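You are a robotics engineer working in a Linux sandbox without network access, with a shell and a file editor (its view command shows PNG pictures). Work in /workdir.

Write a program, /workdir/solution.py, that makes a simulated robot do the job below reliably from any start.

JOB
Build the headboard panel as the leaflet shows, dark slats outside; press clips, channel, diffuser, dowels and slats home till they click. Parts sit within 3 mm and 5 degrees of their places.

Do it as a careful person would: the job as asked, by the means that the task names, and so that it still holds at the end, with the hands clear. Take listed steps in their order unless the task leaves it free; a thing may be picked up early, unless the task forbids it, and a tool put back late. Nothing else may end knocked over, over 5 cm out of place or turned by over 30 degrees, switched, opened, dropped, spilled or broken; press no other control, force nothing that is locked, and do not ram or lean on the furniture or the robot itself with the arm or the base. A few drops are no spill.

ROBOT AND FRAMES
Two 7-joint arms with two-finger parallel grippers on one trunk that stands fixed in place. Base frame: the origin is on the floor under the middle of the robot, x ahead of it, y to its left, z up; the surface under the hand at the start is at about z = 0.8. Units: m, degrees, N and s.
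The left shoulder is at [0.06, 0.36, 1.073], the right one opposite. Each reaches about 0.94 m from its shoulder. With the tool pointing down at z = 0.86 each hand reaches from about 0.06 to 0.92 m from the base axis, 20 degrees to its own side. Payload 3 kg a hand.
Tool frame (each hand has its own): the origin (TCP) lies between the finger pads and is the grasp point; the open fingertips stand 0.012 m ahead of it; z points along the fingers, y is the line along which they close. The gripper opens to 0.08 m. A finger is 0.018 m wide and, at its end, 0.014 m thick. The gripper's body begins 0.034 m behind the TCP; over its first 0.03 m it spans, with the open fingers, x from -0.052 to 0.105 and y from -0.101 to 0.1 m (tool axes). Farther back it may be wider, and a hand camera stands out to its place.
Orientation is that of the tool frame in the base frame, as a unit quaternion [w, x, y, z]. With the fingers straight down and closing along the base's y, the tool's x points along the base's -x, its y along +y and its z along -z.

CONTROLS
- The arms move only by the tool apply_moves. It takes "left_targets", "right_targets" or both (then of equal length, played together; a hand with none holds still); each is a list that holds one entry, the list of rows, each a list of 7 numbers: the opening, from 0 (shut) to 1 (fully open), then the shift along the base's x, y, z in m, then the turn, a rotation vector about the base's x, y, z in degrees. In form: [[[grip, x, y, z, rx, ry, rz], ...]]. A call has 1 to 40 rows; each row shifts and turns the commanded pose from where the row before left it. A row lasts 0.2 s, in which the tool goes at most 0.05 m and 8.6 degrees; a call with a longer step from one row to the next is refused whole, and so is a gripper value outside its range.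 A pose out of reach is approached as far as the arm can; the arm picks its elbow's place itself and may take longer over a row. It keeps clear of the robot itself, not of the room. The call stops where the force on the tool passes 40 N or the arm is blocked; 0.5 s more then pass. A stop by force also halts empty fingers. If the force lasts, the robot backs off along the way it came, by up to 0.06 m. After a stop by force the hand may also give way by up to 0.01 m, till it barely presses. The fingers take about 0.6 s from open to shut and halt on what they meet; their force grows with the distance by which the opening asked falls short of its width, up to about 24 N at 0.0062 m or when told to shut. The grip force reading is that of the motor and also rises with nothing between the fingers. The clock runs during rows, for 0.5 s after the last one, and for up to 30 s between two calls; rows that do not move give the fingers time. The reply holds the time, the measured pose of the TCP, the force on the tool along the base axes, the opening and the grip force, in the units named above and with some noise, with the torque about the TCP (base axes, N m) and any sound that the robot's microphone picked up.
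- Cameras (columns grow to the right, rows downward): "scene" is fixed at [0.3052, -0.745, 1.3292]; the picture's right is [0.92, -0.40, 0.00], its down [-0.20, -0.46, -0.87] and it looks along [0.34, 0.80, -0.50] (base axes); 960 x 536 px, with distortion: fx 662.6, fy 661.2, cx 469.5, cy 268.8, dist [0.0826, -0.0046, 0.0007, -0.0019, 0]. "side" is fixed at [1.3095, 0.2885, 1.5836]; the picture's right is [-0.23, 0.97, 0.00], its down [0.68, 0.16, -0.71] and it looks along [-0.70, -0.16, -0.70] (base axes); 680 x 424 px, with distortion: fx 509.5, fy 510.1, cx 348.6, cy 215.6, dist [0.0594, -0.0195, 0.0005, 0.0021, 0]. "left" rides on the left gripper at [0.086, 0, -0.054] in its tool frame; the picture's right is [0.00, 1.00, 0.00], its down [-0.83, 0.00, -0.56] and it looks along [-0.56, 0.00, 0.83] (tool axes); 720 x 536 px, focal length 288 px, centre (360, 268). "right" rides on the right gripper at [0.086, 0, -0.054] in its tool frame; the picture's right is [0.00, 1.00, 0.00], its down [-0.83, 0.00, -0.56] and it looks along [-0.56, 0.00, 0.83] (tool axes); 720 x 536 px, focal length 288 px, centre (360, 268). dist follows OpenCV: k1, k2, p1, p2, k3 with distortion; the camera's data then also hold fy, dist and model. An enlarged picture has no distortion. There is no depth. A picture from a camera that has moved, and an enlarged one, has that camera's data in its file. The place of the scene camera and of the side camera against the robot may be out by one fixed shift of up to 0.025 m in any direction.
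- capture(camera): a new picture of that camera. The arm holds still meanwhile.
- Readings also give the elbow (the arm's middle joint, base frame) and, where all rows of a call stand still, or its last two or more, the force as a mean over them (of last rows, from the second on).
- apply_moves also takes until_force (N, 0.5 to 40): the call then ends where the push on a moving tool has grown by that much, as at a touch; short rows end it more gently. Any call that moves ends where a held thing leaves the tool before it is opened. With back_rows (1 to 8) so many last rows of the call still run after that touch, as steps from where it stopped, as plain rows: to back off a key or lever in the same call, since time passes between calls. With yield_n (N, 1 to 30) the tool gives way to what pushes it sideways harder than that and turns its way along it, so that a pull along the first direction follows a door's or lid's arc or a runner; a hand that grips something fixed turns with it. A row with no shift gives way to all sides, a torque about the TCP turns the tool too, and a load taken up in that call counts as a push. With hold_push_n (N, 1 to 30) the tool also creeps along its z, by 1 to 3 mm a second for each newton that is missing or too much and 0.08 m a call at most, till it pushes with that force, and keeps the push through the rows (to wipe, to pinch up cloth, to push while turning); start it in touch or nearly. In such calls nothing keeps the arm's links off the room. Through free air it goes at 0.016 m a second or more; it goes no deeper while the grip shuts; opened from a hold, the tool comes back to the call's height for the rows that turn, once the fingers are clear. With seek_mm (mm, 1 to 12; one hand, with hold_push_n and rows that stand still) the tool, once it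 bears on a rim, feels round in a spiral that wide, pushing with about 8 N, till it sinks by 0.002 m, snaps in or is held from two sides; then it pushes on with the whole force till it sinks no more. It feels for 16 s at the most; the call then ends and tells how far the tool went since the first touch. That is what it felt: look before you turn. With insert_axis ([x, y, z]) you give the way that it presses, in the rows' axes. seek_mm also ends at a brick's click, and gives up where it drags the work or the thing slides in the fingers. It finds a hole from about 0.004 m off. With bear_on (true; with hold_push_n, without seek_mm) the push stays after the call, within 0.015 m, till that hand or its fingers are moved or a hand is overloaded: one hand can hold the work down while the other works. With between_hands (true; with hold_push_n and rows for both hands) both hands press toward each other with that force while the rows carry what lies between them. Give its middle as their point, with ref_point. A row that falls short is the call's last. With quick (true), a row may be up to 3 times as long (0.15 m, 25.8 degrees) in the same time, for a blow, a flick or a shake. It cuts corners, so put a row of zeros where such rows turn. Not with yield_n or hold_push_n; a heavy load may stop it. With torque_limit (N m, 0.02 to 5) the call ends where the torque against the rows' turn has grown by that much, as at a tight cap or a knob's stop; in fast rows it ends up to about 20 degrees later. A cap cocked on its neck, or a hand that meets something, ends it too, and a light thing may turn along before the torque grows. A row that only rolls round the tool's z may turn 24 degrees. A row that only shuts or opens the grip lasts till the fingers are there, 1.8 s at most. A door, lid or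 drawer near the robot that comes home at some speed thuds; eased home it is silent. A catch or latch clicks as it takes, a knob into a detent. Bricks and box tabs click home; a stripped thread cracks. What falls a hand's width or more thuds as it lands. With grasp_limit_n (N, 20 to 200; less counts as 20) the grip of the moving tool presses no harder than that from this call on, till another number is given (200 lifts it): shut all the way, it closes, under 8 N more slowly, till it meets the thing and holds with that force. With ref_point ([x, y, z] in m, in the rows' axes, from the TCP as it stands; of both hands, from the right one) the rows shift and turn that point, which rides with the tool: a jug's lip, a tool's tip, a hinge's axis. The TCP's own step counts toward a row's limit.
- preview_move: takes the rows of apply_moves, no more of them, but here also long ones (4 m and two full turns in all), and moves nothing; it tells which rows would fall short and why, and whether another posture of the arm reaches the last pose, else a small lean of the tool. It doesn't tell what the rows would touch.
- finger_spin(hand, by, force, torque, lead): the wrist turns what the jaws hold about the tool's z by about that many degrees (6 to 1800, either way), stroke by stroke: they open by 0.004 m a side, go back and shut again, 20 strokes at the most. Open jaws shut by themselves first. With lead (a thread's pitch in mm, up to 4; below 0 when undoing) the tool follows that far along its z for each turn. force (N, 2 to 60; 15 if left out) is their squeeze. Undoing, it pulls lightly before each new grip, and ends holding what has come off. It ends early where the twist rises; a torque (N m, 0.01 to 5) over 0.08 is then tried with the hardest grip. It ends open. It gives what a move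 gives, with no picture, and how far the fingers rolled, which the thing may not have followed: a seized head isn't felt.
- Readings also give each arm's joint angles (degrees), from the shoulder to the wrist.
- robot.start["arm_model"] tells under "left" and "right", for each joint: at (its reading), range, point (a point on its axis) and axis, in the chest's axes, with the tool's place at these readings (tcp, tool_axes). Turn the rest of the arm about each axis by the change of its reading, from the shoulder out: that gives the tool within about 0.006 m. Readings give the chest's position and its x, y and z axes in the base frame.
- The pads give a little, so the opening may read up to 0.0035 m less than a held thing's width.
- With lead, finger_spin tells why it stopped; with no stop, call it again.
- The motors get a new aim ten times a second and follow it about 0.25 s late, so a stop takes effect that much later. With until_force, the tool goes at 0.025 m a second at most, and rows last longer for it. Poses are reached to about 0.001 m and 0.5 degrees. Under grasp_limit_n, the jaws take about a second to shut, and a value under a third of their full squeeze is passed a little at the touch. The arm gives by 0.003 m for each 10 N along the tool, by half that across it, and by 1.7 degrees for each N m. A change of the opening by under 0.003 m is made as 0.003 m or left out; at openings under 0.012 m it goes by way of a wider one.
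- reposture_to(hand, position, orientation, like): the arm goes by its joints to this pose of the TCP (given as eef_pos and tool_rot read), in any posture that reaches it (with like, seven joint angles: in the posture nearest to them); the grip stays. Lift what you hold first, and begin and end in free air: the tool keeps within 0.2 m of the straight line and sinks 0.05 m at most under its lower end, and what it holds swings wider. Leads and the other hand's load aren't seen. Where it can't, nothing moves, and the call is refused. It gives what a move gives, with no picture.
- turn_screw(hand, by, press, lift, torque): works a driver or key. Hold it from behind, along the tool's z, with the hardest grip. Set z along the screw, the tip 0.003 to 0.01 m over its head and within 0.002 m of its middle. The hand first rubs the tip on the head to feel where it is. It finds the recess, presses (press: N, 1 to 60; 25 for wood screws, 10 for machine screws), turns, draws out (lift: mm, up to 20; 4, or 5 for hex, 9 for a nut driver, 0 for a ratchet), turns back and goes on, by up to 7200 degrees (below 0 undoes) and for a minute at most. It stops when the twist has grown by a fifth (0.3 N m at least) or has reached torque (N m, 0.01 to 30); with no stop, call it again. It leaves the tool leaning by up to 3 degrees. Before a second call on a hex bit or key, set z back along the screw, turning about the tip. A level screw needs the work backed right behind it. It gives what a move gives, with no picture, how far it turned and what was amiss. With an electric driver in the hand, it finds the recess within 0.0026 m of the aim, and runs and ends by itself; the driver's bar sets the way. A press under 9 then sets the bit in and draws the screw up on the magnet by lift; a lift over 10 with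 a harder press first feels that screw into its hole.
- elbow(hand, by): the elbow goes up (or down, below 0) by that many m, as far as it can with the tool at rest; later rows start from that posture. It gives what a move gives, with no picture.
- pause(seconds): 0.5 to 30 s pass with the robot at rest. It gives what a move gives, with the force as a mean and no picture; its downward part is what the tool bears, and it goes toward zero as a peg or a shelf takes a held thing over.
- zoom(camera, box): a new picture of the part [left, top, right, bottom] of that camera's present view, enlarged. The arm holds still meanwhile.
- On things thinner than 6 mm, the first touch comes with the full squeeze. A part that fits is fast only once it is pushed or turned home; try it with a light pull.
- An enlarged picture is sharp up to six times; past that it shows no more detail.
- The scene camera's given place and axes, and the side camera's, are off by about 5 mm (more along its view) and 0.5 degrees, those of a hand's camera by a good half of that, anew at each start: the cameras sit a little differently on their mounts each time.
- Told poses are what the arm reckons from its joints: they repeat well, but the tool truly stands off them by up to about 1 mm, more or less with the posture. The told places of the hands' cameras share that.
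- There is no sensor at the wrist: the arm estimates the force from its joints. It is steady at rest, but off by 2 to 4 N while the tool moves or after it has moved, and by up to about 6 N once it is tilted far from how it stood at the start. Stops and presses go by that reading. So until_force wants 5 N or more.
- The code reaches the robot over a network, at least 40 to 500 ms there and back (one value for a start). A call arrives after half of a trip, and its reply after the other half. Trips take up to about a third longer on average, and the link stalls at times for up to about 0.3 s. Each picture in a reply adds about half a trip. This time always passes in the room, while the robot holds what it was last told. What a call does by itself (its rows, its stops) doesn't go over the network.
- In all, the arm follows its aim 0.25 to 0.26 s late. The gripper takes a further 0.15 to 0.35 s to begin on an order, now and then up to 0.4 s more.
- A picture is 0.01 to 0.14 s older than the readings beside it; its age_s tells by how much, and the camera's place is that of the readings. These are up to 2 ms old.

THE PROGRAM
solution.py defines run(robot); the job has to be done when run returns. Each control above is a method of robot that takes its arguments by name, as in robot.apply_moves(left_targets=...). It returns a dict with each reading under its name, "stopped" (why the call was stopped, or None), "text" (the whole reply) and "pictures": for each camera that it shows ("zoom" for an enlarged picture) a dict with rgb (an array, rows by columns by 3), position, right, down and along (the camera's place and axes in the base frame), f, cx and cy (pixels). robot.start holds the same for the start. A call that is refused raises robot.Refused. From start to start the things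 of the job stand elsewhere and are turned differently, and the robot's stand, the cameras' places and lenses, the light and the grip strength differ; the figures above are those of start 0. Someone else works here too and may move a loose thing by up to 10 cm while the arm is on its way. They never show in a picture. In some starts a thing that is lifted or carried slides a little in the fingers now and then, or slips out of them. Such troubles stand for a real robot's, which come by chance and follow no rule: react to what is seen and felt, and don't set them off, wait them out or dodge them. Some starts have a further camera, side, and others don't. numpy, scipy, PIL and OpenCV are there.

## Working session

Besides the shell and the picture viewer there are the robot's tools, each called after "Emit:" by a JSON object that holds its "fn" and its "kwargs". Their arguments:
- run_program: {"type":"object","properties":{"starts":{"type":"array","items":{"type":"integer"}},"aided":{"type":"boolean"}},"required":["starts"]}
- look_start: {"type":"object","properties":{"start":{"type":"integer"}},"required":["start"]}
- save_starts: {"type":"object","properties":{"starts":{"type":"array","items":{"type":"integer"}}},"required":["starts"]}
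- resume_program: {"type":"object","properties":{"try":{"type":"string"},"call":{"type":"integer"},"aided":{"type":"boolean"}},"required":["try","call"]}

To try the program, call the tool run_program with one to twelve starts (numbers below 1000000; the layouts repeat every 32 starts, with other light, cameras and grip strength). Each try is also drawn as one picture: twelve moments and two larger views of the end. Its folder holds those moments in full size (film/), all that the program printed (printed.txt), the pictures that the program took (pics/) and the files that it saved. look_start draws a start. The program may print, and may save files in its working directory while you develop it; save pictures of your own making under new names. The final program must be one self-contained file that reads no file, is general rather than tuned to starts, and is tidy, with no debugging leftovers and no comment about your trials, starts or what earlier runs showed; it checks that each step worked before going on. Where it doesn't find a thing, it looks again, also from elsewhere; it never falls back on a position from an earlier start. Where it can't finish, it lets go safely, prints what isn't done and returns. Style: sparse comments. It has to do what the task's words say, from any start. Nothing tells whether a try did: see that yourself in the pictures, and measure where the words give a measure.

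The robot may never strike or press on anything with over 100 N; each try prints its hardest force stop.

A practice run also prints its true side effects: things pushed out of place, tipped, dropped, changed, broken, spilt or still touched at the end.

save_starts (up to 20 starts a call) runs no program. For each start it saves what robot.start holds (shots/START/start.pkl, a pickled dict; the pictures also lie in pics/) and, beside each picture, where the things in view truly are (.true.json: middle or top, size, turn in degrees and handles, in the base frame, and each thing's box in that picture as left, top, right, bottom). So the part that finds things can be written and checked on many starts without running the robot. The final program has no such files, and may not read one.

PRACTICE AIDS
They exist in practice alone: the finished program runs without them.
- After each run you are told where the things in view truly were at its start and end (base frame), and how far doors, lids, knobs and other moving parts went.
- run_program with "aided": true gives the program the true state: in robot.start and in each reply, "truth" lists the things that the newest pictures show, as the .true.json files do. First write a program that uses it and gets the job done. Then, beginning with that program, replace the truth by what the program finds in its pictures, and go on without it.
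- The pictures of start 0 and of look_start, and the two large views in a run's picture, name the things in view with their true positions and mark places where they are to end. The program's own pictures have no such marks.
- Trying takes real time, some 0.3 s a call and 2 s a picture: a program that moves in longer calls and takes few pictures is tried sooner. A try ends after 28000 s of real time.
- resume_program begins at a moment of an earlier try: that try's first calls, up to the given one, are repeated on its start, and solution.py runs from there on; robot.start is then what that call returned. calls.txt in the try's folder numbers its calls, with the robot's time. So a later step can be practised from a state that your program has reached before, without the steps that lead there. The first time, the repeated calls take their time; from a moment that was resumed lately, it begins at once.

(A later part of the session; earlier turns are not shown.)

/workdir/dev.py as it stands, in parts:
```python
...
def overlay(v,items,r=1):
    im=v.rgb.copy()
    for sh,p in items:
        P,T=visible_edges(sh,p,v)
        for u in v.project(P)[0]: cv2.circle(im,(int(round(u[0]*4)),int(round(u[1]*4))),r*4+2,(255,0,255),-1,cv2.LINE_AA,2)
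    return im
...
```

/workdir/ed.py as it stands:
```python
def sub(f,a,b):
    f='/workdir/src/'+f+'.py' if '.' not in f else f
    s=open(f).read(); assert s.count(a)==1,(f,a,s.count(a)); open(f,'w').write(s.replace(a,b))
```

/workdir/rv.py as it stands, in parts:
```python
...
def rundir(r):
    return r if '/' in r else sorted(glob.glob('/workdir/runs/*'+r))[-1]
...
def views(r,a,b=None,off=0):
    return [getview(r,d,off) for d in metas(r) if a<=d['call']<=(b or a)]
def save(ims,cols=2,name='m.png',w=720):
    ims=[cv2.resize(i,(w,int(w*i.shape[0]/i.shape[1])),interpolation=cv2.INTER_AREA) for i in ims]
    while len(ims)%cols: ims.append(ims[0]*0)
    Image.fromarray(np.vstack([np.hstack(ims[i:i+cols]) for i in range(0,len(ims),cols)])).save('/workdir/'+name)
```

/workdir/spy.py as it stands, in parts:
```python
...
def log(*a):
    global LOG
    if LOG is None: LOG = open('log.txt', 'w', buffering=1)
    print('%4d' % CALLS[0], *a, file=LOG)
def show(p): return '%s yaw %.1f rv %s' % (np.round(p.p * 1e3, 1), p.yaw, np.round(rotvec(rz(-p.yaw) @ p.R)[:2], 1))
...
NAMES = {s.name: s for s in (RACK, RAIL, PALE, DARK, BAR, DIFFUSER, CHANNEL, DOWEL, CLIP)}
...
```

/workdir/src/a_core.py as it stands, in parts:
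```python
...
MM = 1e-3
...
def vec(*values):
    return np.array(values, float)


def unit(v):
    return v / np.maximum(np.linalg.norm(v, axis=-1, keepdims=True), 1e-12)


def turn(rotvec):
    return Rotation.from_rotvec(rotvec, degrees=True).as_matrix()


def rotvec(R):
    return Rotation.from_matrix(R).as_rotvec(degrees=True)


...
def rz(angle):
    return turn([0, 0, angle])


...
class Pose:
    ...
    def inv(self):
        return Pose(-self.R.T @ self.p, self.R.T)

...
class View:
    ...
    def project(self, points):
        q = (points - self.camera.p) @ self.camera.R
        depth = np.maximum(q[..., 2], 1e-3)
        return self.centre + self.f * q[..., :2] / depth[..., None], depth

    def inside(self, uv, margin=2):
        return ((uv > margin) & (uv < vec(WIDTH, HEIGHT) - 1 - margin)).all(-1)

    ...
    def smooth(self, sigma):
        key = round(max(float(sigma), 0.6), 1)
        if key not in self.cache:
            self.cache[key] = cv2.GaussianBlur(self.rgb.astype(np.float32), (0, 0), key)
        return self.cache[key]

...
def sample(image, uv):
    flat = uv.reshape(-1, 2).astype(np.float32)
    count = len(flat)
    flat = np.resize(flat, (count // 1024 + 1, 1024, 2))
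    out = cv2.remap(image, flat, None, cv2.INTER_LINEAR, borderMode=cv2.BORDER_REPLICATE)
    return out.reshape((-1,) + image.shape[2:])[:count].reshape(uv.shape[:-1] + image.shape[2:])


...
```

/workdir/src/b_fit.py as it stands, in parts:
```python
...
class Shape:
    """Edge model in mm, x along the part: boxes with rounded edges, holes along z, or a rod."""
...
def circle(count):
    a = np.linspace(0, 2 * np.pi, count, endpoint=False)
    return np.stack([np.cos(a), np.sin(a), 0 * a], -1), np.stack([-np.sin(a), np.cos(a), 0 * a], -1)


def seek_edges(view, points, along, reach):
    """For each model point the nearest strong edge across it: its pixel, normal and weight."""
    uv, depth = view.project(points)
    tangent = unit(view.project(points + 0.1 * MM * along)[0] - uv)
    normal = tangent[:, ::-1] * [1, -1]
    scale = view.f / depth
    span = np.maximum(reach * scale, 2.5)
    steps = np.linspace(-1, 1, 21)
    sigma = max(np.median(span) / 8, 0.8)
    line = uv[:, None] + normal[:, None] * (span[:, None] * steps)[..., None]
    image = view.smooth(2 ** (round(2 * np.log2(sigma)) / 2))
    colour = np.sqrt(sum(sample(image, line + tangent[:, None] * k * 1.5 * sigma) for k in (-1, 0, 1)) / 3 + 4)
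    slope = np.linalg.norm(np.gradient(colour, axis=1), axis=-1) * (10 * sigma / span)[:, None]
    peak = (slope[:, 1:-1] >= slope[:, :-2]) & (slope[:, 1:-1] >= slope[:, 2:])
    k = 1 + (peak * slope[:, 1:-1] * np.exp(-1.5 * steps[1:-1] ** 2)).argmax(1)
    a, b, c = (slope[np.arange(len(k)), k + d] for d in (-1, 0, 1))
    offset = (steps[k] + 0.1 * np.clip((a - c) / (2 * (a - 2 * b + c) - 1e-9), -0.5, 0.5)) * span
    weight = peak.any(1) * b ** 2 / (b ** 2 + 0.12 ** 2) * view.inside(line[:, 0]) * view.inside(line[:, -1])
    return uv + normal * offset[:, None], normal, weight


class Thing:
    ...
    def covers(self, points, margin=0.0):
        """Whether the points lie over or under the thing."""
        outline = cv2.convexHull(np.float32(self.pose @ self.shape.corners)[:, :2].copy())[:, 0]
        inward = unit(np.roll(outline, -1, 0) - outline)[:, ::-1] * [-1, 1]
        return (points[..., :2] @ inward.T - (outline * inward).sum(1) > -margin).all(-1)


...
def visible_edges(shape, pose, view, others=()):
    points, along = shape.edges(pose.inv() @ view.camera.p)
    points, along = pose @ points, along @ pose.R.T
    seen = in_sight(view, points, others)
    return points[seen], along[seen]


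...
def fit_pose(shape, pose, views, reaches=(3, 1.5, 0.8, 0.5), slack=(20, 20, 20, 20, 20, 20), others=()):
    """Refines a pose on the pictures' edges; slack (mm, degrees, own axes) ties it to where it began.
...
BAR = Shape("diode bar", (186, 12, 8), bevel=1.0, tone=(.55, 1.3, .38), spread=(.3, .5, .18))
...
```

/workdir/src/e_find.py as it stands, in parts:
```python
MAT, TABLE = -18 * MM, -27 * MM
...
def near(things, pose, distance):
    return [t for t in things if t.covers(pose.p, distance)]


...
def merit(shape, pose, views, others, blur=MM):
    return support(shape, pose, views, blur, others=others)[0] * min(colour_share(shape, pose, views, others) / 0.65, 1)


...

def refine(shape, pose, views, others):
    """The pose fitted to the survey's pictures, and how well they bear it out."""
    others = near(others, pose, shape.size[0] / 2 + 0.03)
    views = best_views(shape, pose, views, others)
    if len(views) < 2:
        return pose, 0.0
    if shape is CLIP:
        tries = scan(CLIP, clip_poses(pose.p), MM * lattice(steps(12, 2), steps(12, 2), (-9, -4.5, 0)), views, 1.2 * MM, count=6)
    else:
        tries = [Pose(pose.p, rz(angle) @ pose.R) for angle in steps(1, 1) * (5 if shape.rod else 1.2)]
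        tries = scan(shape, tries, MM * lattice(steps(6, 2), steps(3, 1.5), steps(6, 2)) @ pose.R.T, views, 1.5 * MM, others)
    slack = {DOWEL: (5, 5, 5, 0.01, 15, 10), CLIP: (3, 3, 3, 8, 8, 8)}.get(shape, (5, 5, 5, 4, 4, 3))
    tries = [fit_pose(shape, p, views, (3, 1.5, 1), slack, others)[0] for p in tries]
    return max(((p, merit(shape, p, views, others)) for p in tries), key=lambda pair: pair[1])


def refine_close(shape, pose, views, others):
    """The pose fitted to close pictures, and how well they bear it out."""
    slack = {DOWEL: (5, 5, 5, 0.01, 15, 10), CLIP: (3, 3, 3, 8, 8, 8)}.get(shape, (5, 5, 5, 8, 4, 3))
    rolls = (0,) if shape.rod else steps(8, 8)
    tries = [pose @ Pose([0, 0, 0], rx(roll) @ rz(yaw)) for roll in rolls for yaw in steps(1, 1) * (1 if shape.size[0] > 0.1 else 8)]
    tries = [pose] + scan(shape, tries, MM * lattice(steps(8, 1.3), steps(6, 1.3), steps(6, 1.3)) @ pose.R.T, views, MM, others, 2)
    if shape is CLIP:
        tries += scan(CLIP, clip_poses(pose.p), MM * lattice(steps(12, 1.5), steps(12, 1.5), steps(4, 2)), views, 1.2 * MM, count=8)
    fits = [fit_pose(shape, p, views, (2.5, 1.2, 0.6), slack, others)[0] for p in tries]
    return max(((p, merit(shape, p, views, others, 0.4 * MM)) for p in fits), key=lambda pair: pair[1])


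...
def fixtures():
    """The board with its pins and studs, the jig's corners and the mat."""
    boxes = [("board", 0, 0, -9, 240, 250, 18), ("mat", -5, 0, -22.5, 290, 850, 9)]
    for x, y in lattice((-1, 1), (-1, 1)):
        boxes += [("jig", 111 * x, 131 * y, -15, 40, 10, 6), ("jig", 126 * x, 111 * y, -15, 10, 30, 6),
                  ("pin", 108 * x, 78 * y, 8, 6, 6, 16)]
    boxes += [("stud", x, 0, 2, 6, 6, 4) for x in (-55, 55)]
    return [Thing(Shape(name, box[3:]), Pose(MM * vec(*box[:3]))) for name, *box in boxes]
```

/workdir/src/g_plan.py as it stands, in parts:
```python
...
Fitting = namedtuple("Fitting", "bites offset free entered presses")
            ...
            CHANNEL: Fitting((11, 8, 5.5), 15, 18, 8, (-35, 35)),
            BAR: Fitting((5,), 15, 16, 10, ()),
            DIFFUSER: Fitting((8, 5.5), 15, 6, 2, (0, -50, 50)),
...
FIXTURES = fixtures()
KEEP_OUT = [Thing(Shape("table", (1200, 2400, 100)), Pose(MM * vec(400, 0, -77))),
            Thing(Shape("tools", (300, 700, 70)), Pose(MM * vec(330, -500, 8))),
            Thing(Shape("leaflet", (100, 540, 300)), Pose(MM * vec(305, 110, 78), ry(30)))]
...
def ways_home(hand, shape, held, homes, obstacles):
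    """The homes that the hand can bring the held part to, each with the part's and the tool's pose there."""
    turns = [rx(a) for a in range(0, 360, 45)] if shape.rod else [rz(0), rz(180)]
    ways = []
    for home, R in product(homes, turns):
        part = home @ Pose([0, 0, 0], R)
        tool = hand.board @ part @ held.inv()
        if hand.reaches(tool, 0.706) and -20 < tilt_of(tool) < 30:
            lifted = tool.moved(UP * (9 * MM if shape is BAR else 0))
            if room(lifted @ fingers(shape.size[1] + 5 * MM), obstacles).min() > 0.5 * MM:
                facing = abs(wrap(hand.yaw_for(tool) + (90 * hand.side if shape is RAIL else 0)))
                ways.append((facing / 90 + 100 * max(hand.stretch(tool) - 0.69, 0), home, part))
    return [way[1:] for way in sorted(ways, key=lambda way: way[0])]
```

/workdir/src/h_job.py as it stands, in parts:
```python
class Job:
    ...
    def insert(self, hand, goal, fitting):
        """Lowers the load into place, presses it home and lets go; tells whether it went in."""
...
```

```bash
cd /workdir; sed -n 30,44p /tmp/top.log; grep -v survey runs/017_start2/log.txt | cut -c1-180 | sed -n '22,92p'
```

```text
%Cpu(s):  2.4 us,  0.0 sy,  0.0 ni, 97.6 id,  0.0 wa,  0.0 hi,  0.0 si,  0.0 st 
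    1 root      10 -10   73352  19480   9968 S   0.0   0.5   0:31.63 process_a+
    2 root      20   0       0      0      0 S   0.0   0.0   0:00.00 kthreadd
    3 root      20   0       0      0      0 S   0.0   0.0   0:00.00 pool_work+
    4 root       0 -20       0      0      0 I   0.0   0.0   0:00.00 kworker/R+
    5 root       0 -20       0      0      0 I   0.0   0.0   0:00.00 kworker/R+
20:59:22
%Cpu(s): 52.4 us,  2.4 sy,  0.0 ni, 45.2 id,  0.0 wa,  0.0 hi,  0.0 si,  0.0 st 
 4169 agent     20   0  920324 532240  61360 R  99.2  13.0   0:05.16 python3.13
    1 root      10 -10   73352  19524   9968 S   0.0   0.5   0:31.94 process_a+
    2 root      20   0       0      0      0 S   0.0   0.0   0:00.00 kthreadd
    3 root      20   0       0      0      0 S   0.0   0.0   0:00.00 pool_work+
    4 root       0 -20       0      0      0 I   0.0   0.0   0:00.00 kworker/R+
20:59:52
%Cpu(s):100.0 us,  0.0 sy,  0.0 ni,  0.0 id,  0.0 wa,  0.0 hi,  0.0 si,  0.0 st 
 122    push 8 [0.7 0.1 0.1] F [-0.6  0.5  7.4] w 21.6 snaps 0 
 127 board right [-0.2 -0.   0.3] yaw -0.05 q 0.85
 127 placed rail gaps [ 0.9  0.2  0.3  0.9  0.2 -0.7] worth 0.85 clicked False
 127 --- advance clip 2 cpu 49
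 132 inspect right clip [-155.8 -331.   -14.3] yaw 51.7 rv [-23.  -18.9] moved 0.4 worth 0.92
 132 plan right clip move score 4.4 margin 4.2 opening 38.6 [-155.8 -331.    -3.4] yaw 43.7 rv [0. 0.]
 136 picked right clip width 22.3 of 22.6 off [0.8 0.7 1.2]
 138 set down right clip [-119.4 -329.8   -9.6] yaw -180.0 rv [0. 0.] tilt 21
 143 --- advance clip 2 cpu 53
 148 inspect right clip [-119.7 -328.3  -10.2] yaw 179.8 rv [-0.   0.5] moved 1.7 worth 0.92
 148 plan right clip direct score 12.0 margin 5.0 opening 32.6 [-119.8 -328.3   -1.8] yaw -0.2 rv [ 0.  -0.5]
 153 picked right clip width 22.1 of 22.6 off [-0.3 -0.   0.6]
 158 held right clip [-0.3  0.   9. ] -> [-0.5  0.   9.2] turn [-0.1 -0.7  0.1] worth 0.92
 158 board right [ 0.4  0.2 -0.2] yaw -0.14 q 0.93
 166    hover [ 0.1 -0.4  7.3] F [-0.1  0.1 -0.2] w 22.1 snaps 0 
 167    touch [0.4 0.2 0.9] F [0.  0.3 0.9] w 22.1 snaps 0 stopped in row 5 (right hand): the force on the tool changed
 168    push 14 [0.6 0.3 0.7] F [-2.4 -2.3 15.3] w 22.1 snaps 0 
 169    push 20 [ 0.6  0.1 -0.5] F [-4.8 -3.9 19.4] w 22.1 snaps 1 
 174 board right [ 0.3  0.1 -0. ] yaw -0.10 q 0.93
 174 placed clip gaps [-0.2 -0.3 -0.3 -0.2 -0.3  0.5] worth 0.74 clicked True
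 174 --- advance clip 1 cpu 56
 179 inspect right clip [-113.8 -260.1   -9.6] yaw 0.1 rv [-0.2 -0.3] moved 7.8 worth 0.89
 179 plan right clip direct score 12.0 margin 5.0 opening 32.7 [-113.9 -260.1   -1.2] yaw 0.1 rv [-0.  -0.3]
 183 picked right clip width 22.1 of 22.6 off [-0.5 -0.2 -0.3]
 188 held right clip [-0.5  0.   8.1] -> [-1.   0.   8.8] turn [-0.  -0.6 -0. ] worth 0.92
 188 board right [-0.3 -0.1 -0. ] yaw -0.09 q 0.82
 191    hover [-0.3 -0.2  7.8] F [-2.   0.4 -0.3] w 22.1 snaps 1 
 192    touch [ 0.2 -0.1  0.9] F [-0.5  1.3  1. ] w 22.1 snaps 1 stopped in row 5 (right hand): the force on the tool changed
 193    push 14 [0.3 0.1 0.5] F [-2.1 -1.7 15. ] w 22.1 snaps 1 
 194    push 20 [ 0.4 -0.1 -0.4] F [-2.6 -1.3 18.5] w 22.1 snaps 2 
 199 board right [ 0.3 -0.1  0.1] yaw -0.12 q 0.83
 199 placed clip gaps [-0.2 -0.4  0.  -0.2 -0.3  0.5] worth 0.73 clicked True
 199 --- advance channel 1 cpu 60
 204 inspect right channel [  36.  -184.2  -10.5] yaw -0.0 rv [ 4.9 -0.5] moved 2.9 worth 0.83
 204 plan right channel direct score 12.0 margin 3.5 opening 28.0 [  21.  -185.    -1.7] yaw -0.0 rv [ 4.9 -0.5]
 208 picked right channel width 17.5 of 18.0 off [0.3 0.  0.1]
 212 held right channel [-14.7  -0.    9. ] -> [-14.9   0.2   8.9] turn [ 0.4  0.7 -0.1] worth 0.91
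 212 board right [-0.1  0.   0. ] yaw -0.10 q 0.84
 216    hover [-0.4 -0.1 20.9] F [0.4 1.  0.1] w 17.3 snaps 2 
 217    touch [0.4 0.4 0.7] F [0.7 0.  1.3] w 17.3 snaps 2 stopped in row 12 (right hand): the force on the tool change
 218    push 14 [ 0.2  0.8 -0. ] F [-0.4 -2.  13.8] w 17.3 snaps 2 
 219    push 20 [-0.3  0.1 -0.9] F [-5.6 -4.3 22. ] w 17.3 snaps 3 
 224 board right [ 0.1  0.2 -0.2] yaw -0.09 q 0.89
 224 placed channel gaps [-0.1 -0.1  0.3 -0.1 -0.6  0.9] worth 0.85 clicked True
 224 --- advance diode bar 1 cpu 61
 229 inspect right diode bar [  35.9 -236.5  -11.4] yaw 0.1 rv [9.1 0.7] moved 2.5 worth 0.89
 229 plan right diode bar move score 7.0 margin 3.9 opening 22.0 [  21.  -238.3    0. ] yaw 0.1 rv [9.1 0.7]
 234 picked right diode bar width 11.5 of 12.0 off [ 0.3 -0.5  0.2]
 236 TROUBLE the right arm was stopped: stopped in row 4 (right hand): the held thing left the tool; the commanded pose is now the measured one
 269 --- advance diode bar 1 cpu 69
 273 inspect right diode bar [  24.5 -237.8  -11.9] yaw 1.9 rv [8.3 0.4] moved 1.8 worth 0.89
 273 plan right diode bar move score 6.2 margin 3.8 opening 22.0 [  -5.3 -240.4   -0.4] yaw 1.9 rv [8.3 0.4]
 276 picked right diode bar width 11.5 of 12.0 off [-0.4 -0.4  0.3]
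 278 set down right diode bar [  31.  -239.4  -13.7] yaw -0.0 rv [0. 0.] tilt -0
 283 --- advance diode bar 1 cpu 71
 288 inspect right diode bar [  30.4 -240.7  -12.1] yaw -0.1 rv [9.5 0.3] moved 2.2 worth 0.85
 288 plan right diode bar move score 6.0 margin 3.4 opening 20.5 [   0.4 -241.8   -0.6] yaw -0.1 rv [9.5 0.3]
 291 picked right diode bar width 11.5 of 12.0 off [0.1 0.3 0.3]
 293 set down right diode bar [  31.  -239.4  -13.7] yaw -0.0 rv [0. 0.] tilt -0
 298 --- advance diode bar 1 cpu 72
 303 inspect right diode bar [  31.5 -239.4  -11.4] yaw -0.0 rv [9.4 0.8] moved 2.4 worth 0.89
 303 plan right diode bar move score 6.2 margin 4.1 opening 22.0 [   1.6 -241.2    0.3] yaw -0.0 rv [9.4 0.8]
 306 picked right diode bar width 11.5 of 12.0 off [ 0.5 -0.1 -0.3]
 308 set down right diode bar [  31.  -239.4  -13.7] yaw -0.0 rv [0. 0.] tilt -0
 313 --- advance diode bar 1 cpu 73
 318 inspect right diode bar [  31.9 -240.4  -11.2] yaw 0.4 rv [7.9 0.9] moved 2.9 worth 0.89
 318 plan right diode bar move score 6.2 margin 4.9 opening 22.0 [   2.1 -242.2    0.5] yaw 0.4 rv [7.9 0.9]
 321 picked right diode bar width 11.5 of 12.0 off [ 0.  -0.4 -0.8]
 323 set down right diode bar [  31.  -239.4  -13.7] yaw -0.0 rv [0. 0.] tilt -0
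 328 --- advance diode bar 1 cpu 75
 333 inspect right diode bar [  30.5 -239.8  -11.8] yaw 0.1 rv [8.3 0.5] moved 2.0 worth 0.90
```

```bash
cd /workdir && cat >> rv.py <<'E'
def logpose(r,call,word='inspect'):
    line=[l for l in open(rundir(r)+'/log.txt') if l.startswith('%4d %s'%(call,word))][0]
    p=vec(*map(float,line.split('[')[1].split(']')[0].split()))*MM; yaw=float(line.split('yaw')[1].split()[0]); rv_=[float(x) for x in line.split('[')[2].split(']')[0].split()]
    return Pose(p,rz(yaw)@turn(rv_+[0]))
E
python3 - <<'E'
from rv import *
r='017_start2'
V=views(r,225,229); B=V[0].board
g=B@logpose(r,229)
t=B@Pose(MM*vec(35,-237,-14))
save([overlay(v,[(BAR,g)],0) for v in V]+[v.rgb for v in V])
E
```

```text
(no output)
```

View /workdir/m.png

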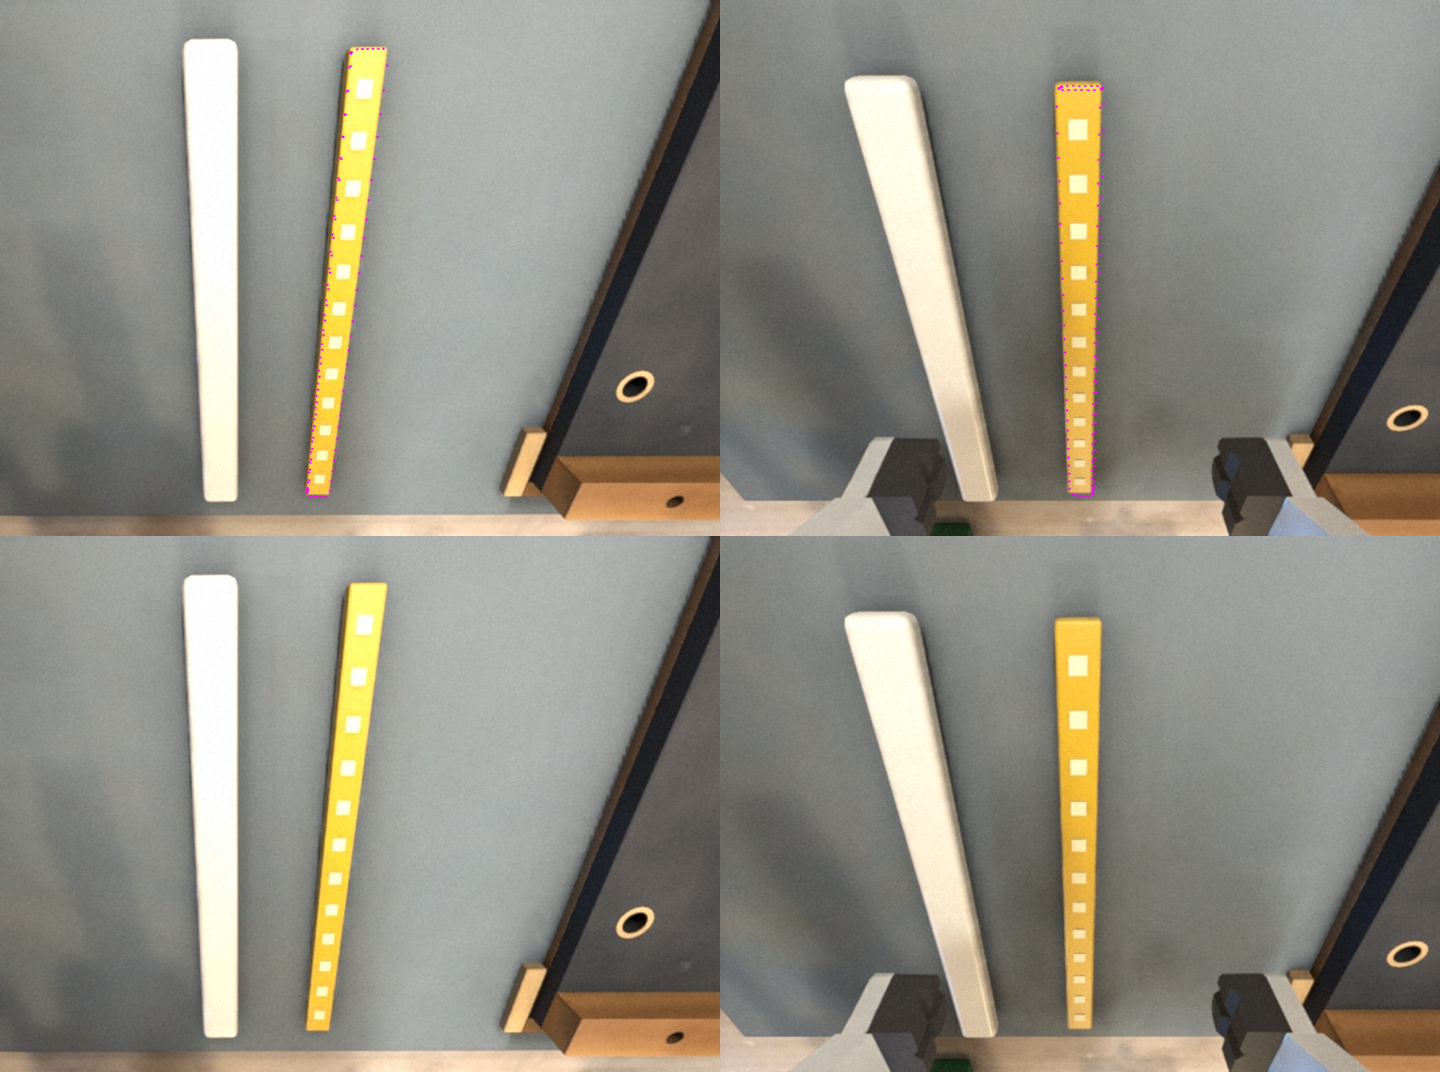

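```bash
cd /workdir && python3 - <<'E'
from rv import *
r='017_start2'
V=views(r,225,229); B=V[0].board
g=B@logpose(r,229)
t=B@Pose(MM*vec(35,-237,-14))
t,q=fit_pose(BAR,t,V,(1.5,.8,.5),(3,3,.01,.01,.01,2))
print(show(B.inv()@t),q,merit(BAR,t,V,[],.4*MM),merit(BAR,g,V,[],.4*MM))
t2,q=fit_pose(BAR,t,V,(.8,.5),(3,3,3,8,4,2))
print(show(B.inv()@t2),q,merit(BAR,t2,V,[],.4*MM))
ims=[]
for v,box in ((V[0],(300,30,420,120)),(V[0],(280,420,400,510)),(V[1],(300,70,420,160)),(V[1],(300,420,420,510))):
    im=cv2.resize(v.rgb[box[1]:box[3],box[0]:box[2]],None,fx=6,fy=6,interpolation=cv2.INTER_CUBIC)
    P,T=visible_edges(BAR,t,v)
    for u in (v.project(P)[0]-box[:2]+.5)*6-.5: cv2.circle(im,(int(u[0]),int(u[1])),2,(255,0,255),-1)
    ims.append(im)
save(ims)
E
```

```text
[  35.1 -237.2  -14. ] yaw 0.1 rv [ 0. -0.] 0.4838991011637441 0.8852178252272849 0.8371510227152191
[  34.8 -237.1  -11.6] yaw 0.1 rv [9.4 0.7] 0.7150667945860469 0.8903672843279608
```

View /workdir/m.png

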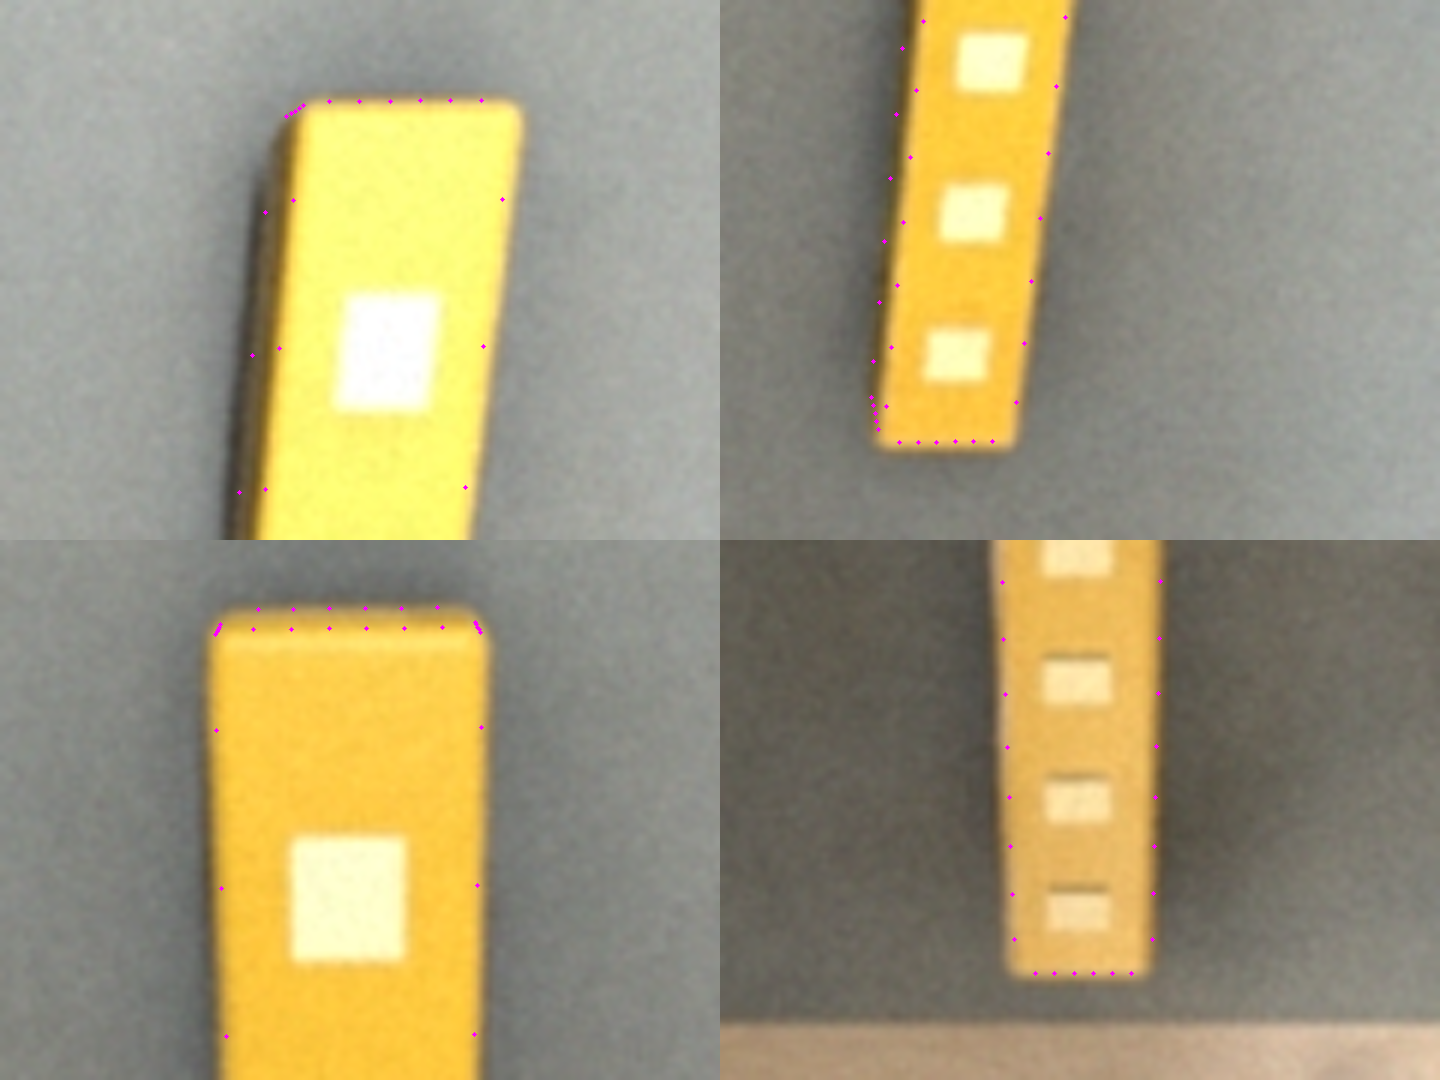

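```bash
cd /workdir && cat > /tmp/t1.py <<'E'
import sys; sys.path.insert(0,'/workdir')
import rv, dev
from rv import *
def make(e):
  def seek_edges(view, points, along, reach):
    uv, depth = view.project(points)
    tangent = unit(view.project(points + 0.1 * MM * along)[0] - uv)
    normal = tangent[:, ::-1] * [1, -1]
    scale = view.f / depth
    span = np.maximum(reach * scale, 2.5)
    steps = np.linspace(-1, 1, 21)
    sigma = max(np.median(span) / 8, 0.8)
    line = uv[:, None] + normal[:, None] * (span[:, None] * steps)[..., None]
    image = view.smooth(2 ** (round(2 * np.log2(sigma)) / 2))
    raw = sum(sample(image, line + tangent[:, None] * k * 1.5 * sigma) for k in (-1, 0, 1)) / 3 + 4
    colour = raw**e/e/raw.mean(1,keepdims=True)**(e-.5)*.5
    slope = np.linalg.norm(np.gradient(colour, axis=1), axis=-1) * (10 * sigma / span)[:, None]
    peak = (slope[:, 1:-1] >= slope[:, :-2]) & (slope[:, 1:-1] >= slope[:, 2:])
    k = 1 + (peak * slope[:, 1:-1] * np.exp(-1.5 * steps[1:-1] ** 2)).argmax(1)
    a, b, c = (slope[np.arange(len(k)), k + d] for d in (-1, 0, 1))
    offset = (steps[k] + 0.1 * np.clip((a - c) / (2 * (a - 2 * b + c) - 1e-9), -0.5, 0.5)) * span
    weight = peak.any(1) * b ** 2 / (b ** 2 + 0.12 ** 2) * view.inside(line[:, 0]) * view.inside(line[:, -1])
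    return uv + normal * offset[:, None], normal, weight
  return seek_edges
for s in (1,2,7,10,11,12):
    r='017_start%d'%s; done=set()
    for l in open(rundir(r)+'/log.txt'):
        if ' inspect ' in l:
            name=' '.join(l.split('[')[0].split()[3:]); c=int(l.split()[0])
            if name in done or name=='clip': continue
            done.add(name); sh=NAMES[name]; V=views(r,c-2,c); B=V[0].board; g=logpose(r,c)
            g=B@Pose([g.p[0],g.p[1],MAT+sh.size[2]/2],rz(g.yaw)); out=''
            for e in (.5,1,1.5,2.2):
                dev.seek_edges=make(e)
                p,q=fit_pose(sh,g,V,(1.2,.6),(5,5,5,8,4,3)); d=g.inv()@p
                out+=' | %5.1f %5.1f %4.1f q%.2f'%(d.p[2]/MM,*rotvec(d.R)[:2],q)
            print(s,name[:7].ljust(7),out)
E
python3 /tmp/t1.py
```

```text
1 rail     |  -0.4   0.3  0.2 q0.84 |  -0.5   0.4  0.2 q0.89 |  -0.6   0.4  0.1 q0.88 |  -0.6   0.6  0.1 q0.85
1 channel  |  -1.0  -0.6  0.2 q0.83 |  -1.0  -0.5  0.1 q0.83 |  -1.0  -0.5  0.1 q0.82 |  -1.1  -0.6  0.1 q0.79
1 diode b  |  -0.6  10.7  0.1 q0.42 |  -0.4  11.3 -0.2 q0.46 |  -0.8  11.7 -0.5 q0.46 |  -1.6  11.8 -1.5 q0.46
2 rail     |  -0.1   0.2  0.0 q0.72 |  -0.4   0.3  0.1 q0.87 |  -0.6   0.4  0.0 q0.91 |  -0.7   0.5 -0.0 q0.87
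2 channel  |   0.2  -3.5 -0.2 q0.42 |   0.3  -3.1  0.1 q0.47 |  -0.6  -1.0 -0.3 q0.49 |  -0.2  -1.9 -0.1 q0.51
2 diode b  |   2.6   8.5  1.3 q0.69 |   2.0   4.7  1.1 q0.79 |   1.9   9.1  1.0 q0.65 |   1.3   2.5  0.9 q0.73
7 rail     |   0.2  -0.3  0.2 q0.55 |  -0.0  -0.0  0.1 q0.59 |  -0.1   0.1  0.4 q0.62 |  -0.1   0.3  0.5 q0.60
7 channel  |  -0.9  -1.1  0.5 q0.52 |  -0.5  -4.6  0.1 q0.49 |  -0.4  -1.8  0.0 q0.56 |  -0.6  -2.1 -0.2 q0.55
7 diode b  |   2.0   9.2  0.5 q0.68 |   0.6   4.4  0.0 q0.68 |   0.6   0.6  0.2 q0.77 |   0.6  -0.3  0.2 q0.80
10 rail     |   0.1   0.0  0.3 q0.84 |  -0.0   0.1  0.2 q0.88 |  -0.1   0.1  0.1 q0.84 |  -0.1   0.1  0.1 q0.79
10 channel  |  -0.9   0.1 -0.6 q0.77 |  -1.0   0.1 -0.6 q0.77 |  -1.1   0.0 -0.5 q0.77 |  -1.0  -0.1 -0.4 q0.75
10 diode b  |   0.1   1.5 -0.5 q0.65 |   0.2   0.7 -0.5 q0.73 |   0.3   0.1 -0.3 q0.80 |   0.2  -0.7 -0.4 q0.83
11 rail     |  -0.8  -0.3 -0.3 q0.79 |  -0.8  -0.2 -0.4 q0.83 |  -0.9  -0.1 -0.4 q0.83 |  -1.0  -0.1 -0.4 q0.81
11 channel  |   0.6   0.2  0.3 q0.76 |   0.6   0.0  0.3 q0.74 |   0.5   0.3  0.3 q0.74 |   0.5   0.7  0.3 q0.71
11 diode b  |  -0.6   4.9 -0.7 q0.61 |   0.6   8.4  0.1 q0.71 |   0.6  10.2  0.3 q0.69 |  -0.1   2.1 -0.0 q0.84
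12 rail     |  -0.6   0.0  0.1 q0.79 |  -0.7   0.1 -0.1 q0.87 |  -0.7   0.3 -0.1 q0.88 |  -0.7   0.4 -0.2 q0.85
12 channel  |  -0.3   0.3 -0.1 q0.77 |  -0.4   0.4 -0.1 q0.79 |  -0.5   0.4 -0.1 q0.78 |  -0.5   0.6 -0.1 q0.75
12 diode b  |   2.7   8.8  1.4 q0.70 |   1.8   6.9  0.8 q0.65 |   1.2   2.5  0.6 q0.74 |   1.2   1.2  0.9 q0.82
```

```bash
cd /workdir && python3 - <<'E'
from ed import sub
sub('b_fit',"""    colour = np.sqrt(sum(sample(image, line + tangent[:, None] * k * 1.5 * sigma) for k in (-1, 0, 1)) / 3 + 4)
""","""    colour = sum(sample(image, line + tangent[:, None] * k * 1.5 * sigma) for k in (-1, 0, 1)) / 3 + 4
    colour = colour ** 1.5 / (3 * colour.mean(1, keepdims=True))
""")
sub('e_find',"""    boxes = [("board", 0, 0, -9, 240, 250, 18), ("mat", -5, 0, -22.5, 290, 850, 9)]""",
"""    boxes = [("board", 0, 0, -9, 240, 250, 18), ("mat", -5, 0, -22.5, 290, 850, 9), ("table", 400, 0, -77, 1200, 2400, 100)]""")
sub('e_find','''"""The board with its pins and studs, the jig's corners and the mat."""''','''"""The board with its pins and studs, the jig's corners, the mat and the table."""''')
sub('g_plan','''KEEP_OUT = [Thing(Shape("table", (1200, 2400, 100)), Pose(MM * vec(400, 0, -77))),
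            Thing(Shape("tools"''','''KEEP_OUT = [Thing(Shape("tools"''')
sub('e_find','''def refine(shape, pose, views, others):''','''def best_fit(shape, fits, views, others, blur):
    """The fit that the pictures bear out best, with its merit; lying flat is preferred where it suits them too."""
    pose, worth = max(((p, merit(shape, p, views, others, blur)) for p in fits), key=lambda pair: pair[1])
    floor = max(t.top for t in others if t.shape.name == "table" or t.shape.name in ("board", "mat") and t.covers(pose.p))
    flat = Pose([*pose.p[:2], floor + shape.size[2] / 2], rz(pose.yaw))
    if abs(flat.p[2] - pose.p[2]) < 4 * MM and (abs(pose.R[2, 0]) < 0.2 if shape.rod else pose.R[2, 2] > 0.96):
        flat = fit_pose(shape, flat, views, (2, 1, 0.6), (3, 3, 0.03, 0.01, 0.01, 3), others)[0]
        flat_worth = merit(shape, flat, views, others, blur)
        if flat_worth > worth - 0.04:
            return flat, max(worth, flat_worth)
    return pose, worth


def refine(shape, pose, views, others):''')
sub('e_find','''    tries = [fit_pose(shape, p, views, (3, 1.5, 1), slack, others)[0] for p in tries]
    return max(((p, merit(shape, p, views, others)) for p in tries), key=lambda pair: pair[1])
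''','''    return best_fit(shape, [fit_pose(shape, p, views, (3, 1.5, 1), slack, others)[0] for p in tries], views, others, MM)
''')
sub('e_find','''    fits = [fit_pose(shape, p, views, (2.5, 1.2, 0.6), slack, others)[0] for p in tries]
    return max(((p, merit(shape, p, views, others, 0.4 * MM)) for p in fits), key=lambda pair: pair[1])
''','''    return best_fit(shape, [fit_pose(shape, p, views, (2.5, 1.2, 0.6), slack, others)[0] for p in tries], views, others, 0.4 * MM)
''')
sub('e_find','''    return [t for t in things if t.covers(pose.p, distance)]''','''    return [t for t in things if t.covers(pose.p, distance) or t.shape.name == "table"]''')
sub('g_plan',"BAR: Fitting((5,), 15, 16, 10, ()),","BAR: Fitting((5,), 15, 14, 11.7, ()),")
sub('g_plan',"(9 * MM if shape is BAR else 0)","(14 * MM if shape is BAR else 0)")
E
cat > /tmp/t2.py <<'E'
import sys; sys.path.insert(0,'/workdir')
from rv import *
for s in (1,2,7,10,11,12):
    r='017_start%d'%s; done=set()
    for l in open(rundir(r)+'/log.txt'):
        if ' inspect ' in l:
            name=' '.join(l.split('[')[0].split()[3:]); c=int(l.split()[0])
            if name in done and name!='clip': continue
            done.add(name); sh=NAMES[name]; V=views(r,c-2,c); B=V[0].board; g=B@logpose(r,c)
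            p,w=refine_close(sh,g,V,[Thing(t.shape,B@t.pose) for t in FIXTURES])
            print(s,c,name,show(B.inv()@p),round(w,2))
E
python3 /tmp/t2.py; for s in 1 7 10 11 12; do echo == $s; grep -E "TROUBLE|placed|dither|seek|top " runs/017_start$s/log.txt | cut -c1-150; done
```

```text
1 78 rail [   0.5 -345.    -7. ] yaw 0.1 rv [0. 0.] 0.94
1 134 clip [ -95.2 -242.8  -10.1] yaw 148.6 rv [ 0. -0.] 0.91
1 165 clip [-146.1 -175.2  -10.1] yaw 109.5 rv [ 0. -0.] 0.91
1 195 channel [ 104.9 -181.   -10.5] yaw 169.8 rv [-0. -0.] 0.88
1 257 diode bar [  62.4 -236.1  -14. ] yaw -1.0 rv [ 0. -0.] 0.38
2 78 rail [   0.5 -345.4   -7. ] yaw -0.0 rv [0. 0.] 0.94
2 132 clip [-156.5 -331.2  -14.9] yaw 51.8 rv [-23.1 -19.5] 0.92
2 148 clip [-120.5 -328.5  -10.1] yaw 179.7 rv [0. 0.] 0.92
2 179 clip [-114.7 -260.9  -10.1] yaw 0.2 rv [-0. -0.] 0.89
2 204 channel [  35.4 -185.2  -10.5] yaw 0.0 rv [0. 0.] 0.83
2 229 diode bar [  35.2 -237.3  -14. ] yaw 0.0 rv [ 0. -0.] 0.91
7 78 rail [   0.3 -399.6   -7. ] yaw -0.0 rv [0. 0.] 0.58
7 172 clip [ -88.1 -202.8  -10.1] yaw 25.6 rv [0. 0.] 0.9
7 202 clip [-136.4 -264.8  -10.1] yaw 152.3 rv [0. 0.] 0.91
7 232 channel [ 131.8 -178.7  -10.5] yaw 177.0 rv [-0. -0.] 0.83
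7 261 diode bar [  35.2 -236.9  -14. ] yaw -0.1 rv [ 0. -0.] 0.93
10 78 rail [   0.7 -399.7   -7. ] yaw 0.0 rv [0. 0.] 0.94
10 132 clip [-114.6 -204.1  -10.1] yaw 24.4 rv [0. 0.] 0.92
10 161 clip [-132.2 -253.5  -10.1] yaw 154.8 rv [0. 0.] 0.92
10 184 channel [  35.1 -185.1  -10.5] yaw -0.1 rv [-0. -0.] 0.88
10 212 diode bar [  34.7 -236.9  -14. ] yaw -0.1 rv [ 0. -0.] 0.91
11 78 rail [  -0.4 -345.    -7. ] yaw 0.0 rv [-0.  0.] 0.93
11 133 clip [ -92.9 -295.4  -10.1] yaw 132.2 rv [0. 0.] 0.91
11 163 clip [ -88.3 -197.2  -10.1] yaw 75.9 rv [-0. -0.] 0.91
11 192 channel [  35.1 -185.   -10.5] yaw -0.1 rv [0. 0.] 0.85
11 446 diode bar [  34.8 -238.   -14. ] yaw -0.1 rv [ 0. -0.] 0.94
12 79 rail [  -0.4 -400.    -7. ] yaw 0.0 rv [0. 0.] 0.94
12 133 clip [-111.5 -237.2  -10.1] yaw 2.8 rv [ 0. -0.] 0.92
12 162 clip [ -88.5 -195.5  -10.1] yaw 11.5 rv [ 0. -0.] 0.92
12 191 channel [  34.7 -185.4  -10.5] yaw -0.1 rv [0. 0.] 0.84
12 245 diode bar [  33.9 -237.8  -14. ] yaw -0.0 rv [-0. -0.] 0.94
== 1
 101 placed rail gaps [ 0.2  0.1  0.5 -0.7  0.1 -0.3] worth 0.87 clicked False
 129 placed rail gaps [-0.7 -0.1 -0.3 -0.2 -0.1 -0.6] worth 0.90 clicked False
 160 placed clip gaps [ 0.1 -0.1 -0.4  0.1 -0.1 -0.1] worth 0.81 clicked True
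 190 placed clip gaps [-0.1 -0.1 -0.1 -0.1 -0.1  0.1] worth 0.80 clicked True
 222 placed channel gaps [ 0.1 -0.   1.9  0.1 -0.2  1.5] worth 0.87 clicked False
 226    top -35 20 [ 0.8 -0.1 -0.3] [-7.3 -3.6 19.7] False
 227    top -35 30 [ 1.   0.  -0.6] [-9.6 -4.3 30. ] False
 232    top 35 20 [ 0.   0.  -0.6] [-5.  -1.1 18.9] False
 233    top 35 30 [ 0.2  0.2 -1. ] [-10.3  -3.8  30.8] False
 237 placed channel gaps [-0.6 -0.6  1.4 -0.6  0.2  1.6] worth 0.84 clicked False
 241    top -35 20 [ 0.8  1.2 -0.1] [-4.9 -0.4 19.7] False
 242    top -35 30 [ 1.   1.3 -0.5] [-9.8 -3.1 31.1] False
 247    top 35 20 [ 1.2  0.8 -0.7] [-4.7 -0.4 19. ] False
 248    top 35 30 [ 1.3  0.9 -1.1] [-10.6  -3.4  31. ] False
 252 placed channel gaps [-0.5 -0.   1.7 -0.5 -0.5  1.6] worth 0.84 clicked False
 257 TROUBLE the diode bar is not where it was
== 7
  80 TROUBLE something is in the way of the fingers at the rail
 141 placed rail gaps [-0.6  0.1 -0.3 -0.5  0.1  0.5] worth 0.89 clicked False
 167 placed rail gaps [ 0.8  0.3 -0.5  0.2  0.3 -0.5] worth 0.86 clicked False
 197 placed clip gaps [-0.  -0.3  0.5 -0.  -0.3  0.9] worth 0.73 clicked True
 227 placed clip gaps [-0.2 -0.2 -0.2 -0.2 -0.2  0.3] worth 0.76 clicked True
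 256 placed channel gaps [-0.1 -0.1  0.3 -0.1 -0.5  0.7] worth 0.85 clicked True
== 10
 101 placed rail gaps [ 0.4  0.1 -0.4 -0.1  0.1  0.1] worth 0.80 clicked False
 127 placed rail gaps [ 0.4  0.6 -0.8  0.5  0.6 -0.5] worth 0.87 clicked False
 156 placed clip gaps [-0.1  0.1 -0.3 -0.1  0.1 -0.2] worth 0.77 clicked True
 179 placed clip gaps [-0.   0.1 -0.4 -0.   0.1 -0.1] worth 0.80 clicked True
 207 placed channel gaps [-0.3  0.1 -0.3 -0.3 -0.2  0.6] worth 0.87 clicked True
== 11
 102 placed rail gaps [-0.5  0.5  0.2 -0.6  0.5 -0.2] worth 0.74 clicked False
 128 placed rail gaps [ 0.2  0.2  0.5  0.1  0.2 -0.6] worth 0.85 clicked False
 158 placed clip gaps [ 0.1 -0.  -0.4  0.1 -0.   0. ] worth 0.75 clicked True
 187 placed clip gaps [-0.1 -0.1 -0.4 -0.1 -0.1 -0. ] worth 0.77 clicked True
 216 placed channel gaps [-0.   0.1  1.3 -0.   0.   1.9] worth 0.88 clicked False
 220    top -35 20 [ 0.1  0.7 -0.4] [-7.3 -9.2 21.3] False
 221    top -35 30 [ 0.3  0.9 -0.6] [ -9.4 -11.6  30.1] False
 226    top 35 20 [ 1.1  0.5 -0.5] [-5.9 -7.3 19.9] False
 227    top 35 30 [ 1.3  0.8 -0.7] [ -8.7 -10.   28.4] False
 231 placed channel gaps [-0.4  0.2  1.5 -0.4 -0.6  2. ] worth 0.87 clicked False
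 235    top -35 20 [ 0.5  0.3 -0.5] [-5.2 -8.  22. ] False
 236    top -35 30 [ 0.7  0.5 -0.8] [ -7.8 -10.9  31.2] False
 241    top 35 20 [ 1.3  0.5 -0.5] [-4.8 -5.9 19.8] False
 242    top 35 30 [ 1.4  0.5 -0.8] [-8.1 -9.1 30.2] False
 246 placed channel gaps [-0.3  0.1  1.5 -0.3 -0.5  2.2] worth 0.87 clicked False
 250    top -35 20 [ 0.5  0.3 -0.5] [-3.9 -7.7 21.4] False
 251    top -35 30 [ 0.6  0.4 -0.8] [ -6.3 -10.5  30.2] False
 256    top 35 20 [ 1.   0.5 -0.5] [-4.4 -7.6 19.7] False
 257    top 35 30 [ 1.1  0.6 -0.8] [ -7.9 -10.8  30. ] False
 259 TROUBLE the channel does not sit in its place
 320 placed channel gaps [ 0.1 -0.2  1.   0.1  0.5  1.9] worth 0.89 clicked False
 324    top -35 20 [ 0.6 -0.3 -0.3] [-5.2  6.  20.2] False
 325    top -35 30 [ 0.7 -0.4 -0.6] [-7.6  8.  29.7] False
 330    top 35 20 [ 0.7 -0.6 -0.4] [-5.7  4.2 20.7] False
 331    top 35 30 [ 0.9 -0.8 -0.7] [-8.9  6.4 29.9] False
 335 placed channel gaps [-0.3  0.6  0.9 -0.3 -0.2  1.9] worth 0.88 clicked False
 339    top -35 20 [ 0.7 -0.7 -0.3] [-2.3  4.7 21.9] False
 340    top -35 30 [ 0.7 -0.8 -0.6] [-4.4  6.5 29.5] False
 345    top 35 20 [ 0.4 -0.5 -0.2] [-6.2  4.7 19.7] False
 346    top 35 30 [ 0.5 -0.7 -0.5] [-8.   8.  30.6] False
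 350 placed channel gaps [-0.4 -0.3  0.9 -0.4  0.8  2. ] worth 0.85 clicked False
 354    top -35 20 [ 0.8 -0.7 -0. ] [-5.2  3.3 21.5] False
 355    top -35 30 [ 0.9 -0.8 -0.3] [-8.1  5.7 31.2] False
 360    top 35 20 [ 0.9 -0.6 -0.3] [-5.9  4.3 19.7] False
 361    top 35 30 [ 1.  -0.7 -0.6] [-7.5  7.6 30.4] False
 363 TROUBLE the channel does not sit in its place
 411 placed channel gaps [-0.4  0.1  0.8 -0.5  0.5  2.2] worth 0.87 clicked False
 415    top -35 20 [ 0.4  0.1 -0.5] [-4.4  4.9 20.9] False
 416    top -35 30 [ 0.5 -0.  -0.9] [-7.4  7.2 31.3] False
 421    top 35 20 [ 0.6 -0.  -0.4] [-5.7  6.2 20.9] False
 422    top 35 30 [ 0.7 -0.  -0.7] [-7.4  6.4 29.9] False
 426 placed channel gaps [-0.2 -0.5  0.9 -0.2  1.   2. ] worth 0.87 clicked False
 430    top -35 20 [ 1.3 -0.3 -0.4] [-6.3  6.  20. ] False
 431    top -35 30 [ 1.4 -0.4 -0.7] [-8.7  8.  29.3] False
 436    top 35 20 [ 0.5  0.7 -0.6] [-2.9  5.3 20.1] False
 437    top 35 30 [ 0.6  0.5 -0.9] [-6.2  7.8 29.7] False
 441 placed channel gaps [-0.3 -0.1  1.5 -0.3  0.1 -0.3] worth 0.83 clicked False
== 12
  99 placed rail gaps [-0.4  0.5 -1.5 -0.6  0.5  0.1] worth 0.87 clicked False
 128 placed rail gaps [ 1.   0.  -0.4 -0.2  0.  -0.3] worth 0.87 clicked False
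 157 placed clip gaps [-0.2 -0.2 -0.1 -0.2 -0.2  0.4] worth 0.77 clicked True
 179    dither [0.5 0.3 1.1] F [-2.4 -2.6  7.9] w 21.8 snaps 1 
 186 placed clip gaps [-0.1 -0.1 -0.1 -0.1 -0.1  0.3] worth 0.78 clicked True
 210 placed channel gaps [ 0.1 -0.5  1.6  0.1  0.1  1.7] worth 0.87 clicked False
 214    top -35 20 [ 1.   0.7 -0.2] [-7.8 -6.5 19.5] False
 215    top -35 30 [ 1.2  0.8 -0.6] [-10.7  -7.2  30. ] False
 220    top 35 20 [ 0.2  0.8 -0.5] [-9.5 -3.9 21. ] False
 221    top 35 30 [ 0.4  1.  -0.8] [-10.4  -6.3  30.4] False
 225 placed channel gaps [-0.4 -0.2  1.9 -0.4 -0.4  2.1] worth 0.85 clicked False
 229    top -35 20 [0.1 0.4 0. ] [-5.9 -3.5 20. ] False
 230    top -35 30 [ 0.5  0.6 -0.5] [-9.6 -6.5 31.1] False
 235    top 35 20 [ 0.4 -0.2 -0.2] [-5.3 -6.1 20.5] False
 236    top 35 30 [ 0.6  0.1 -0.6] [-9.1 -9.1 30.6] False
 240 placed channel gaps [-0.3 -0.5  1.5 -0.3  0.1  1.7] worth 0.85 clicked False
 315 TROUBLE the grip on the diode bar is not right
```

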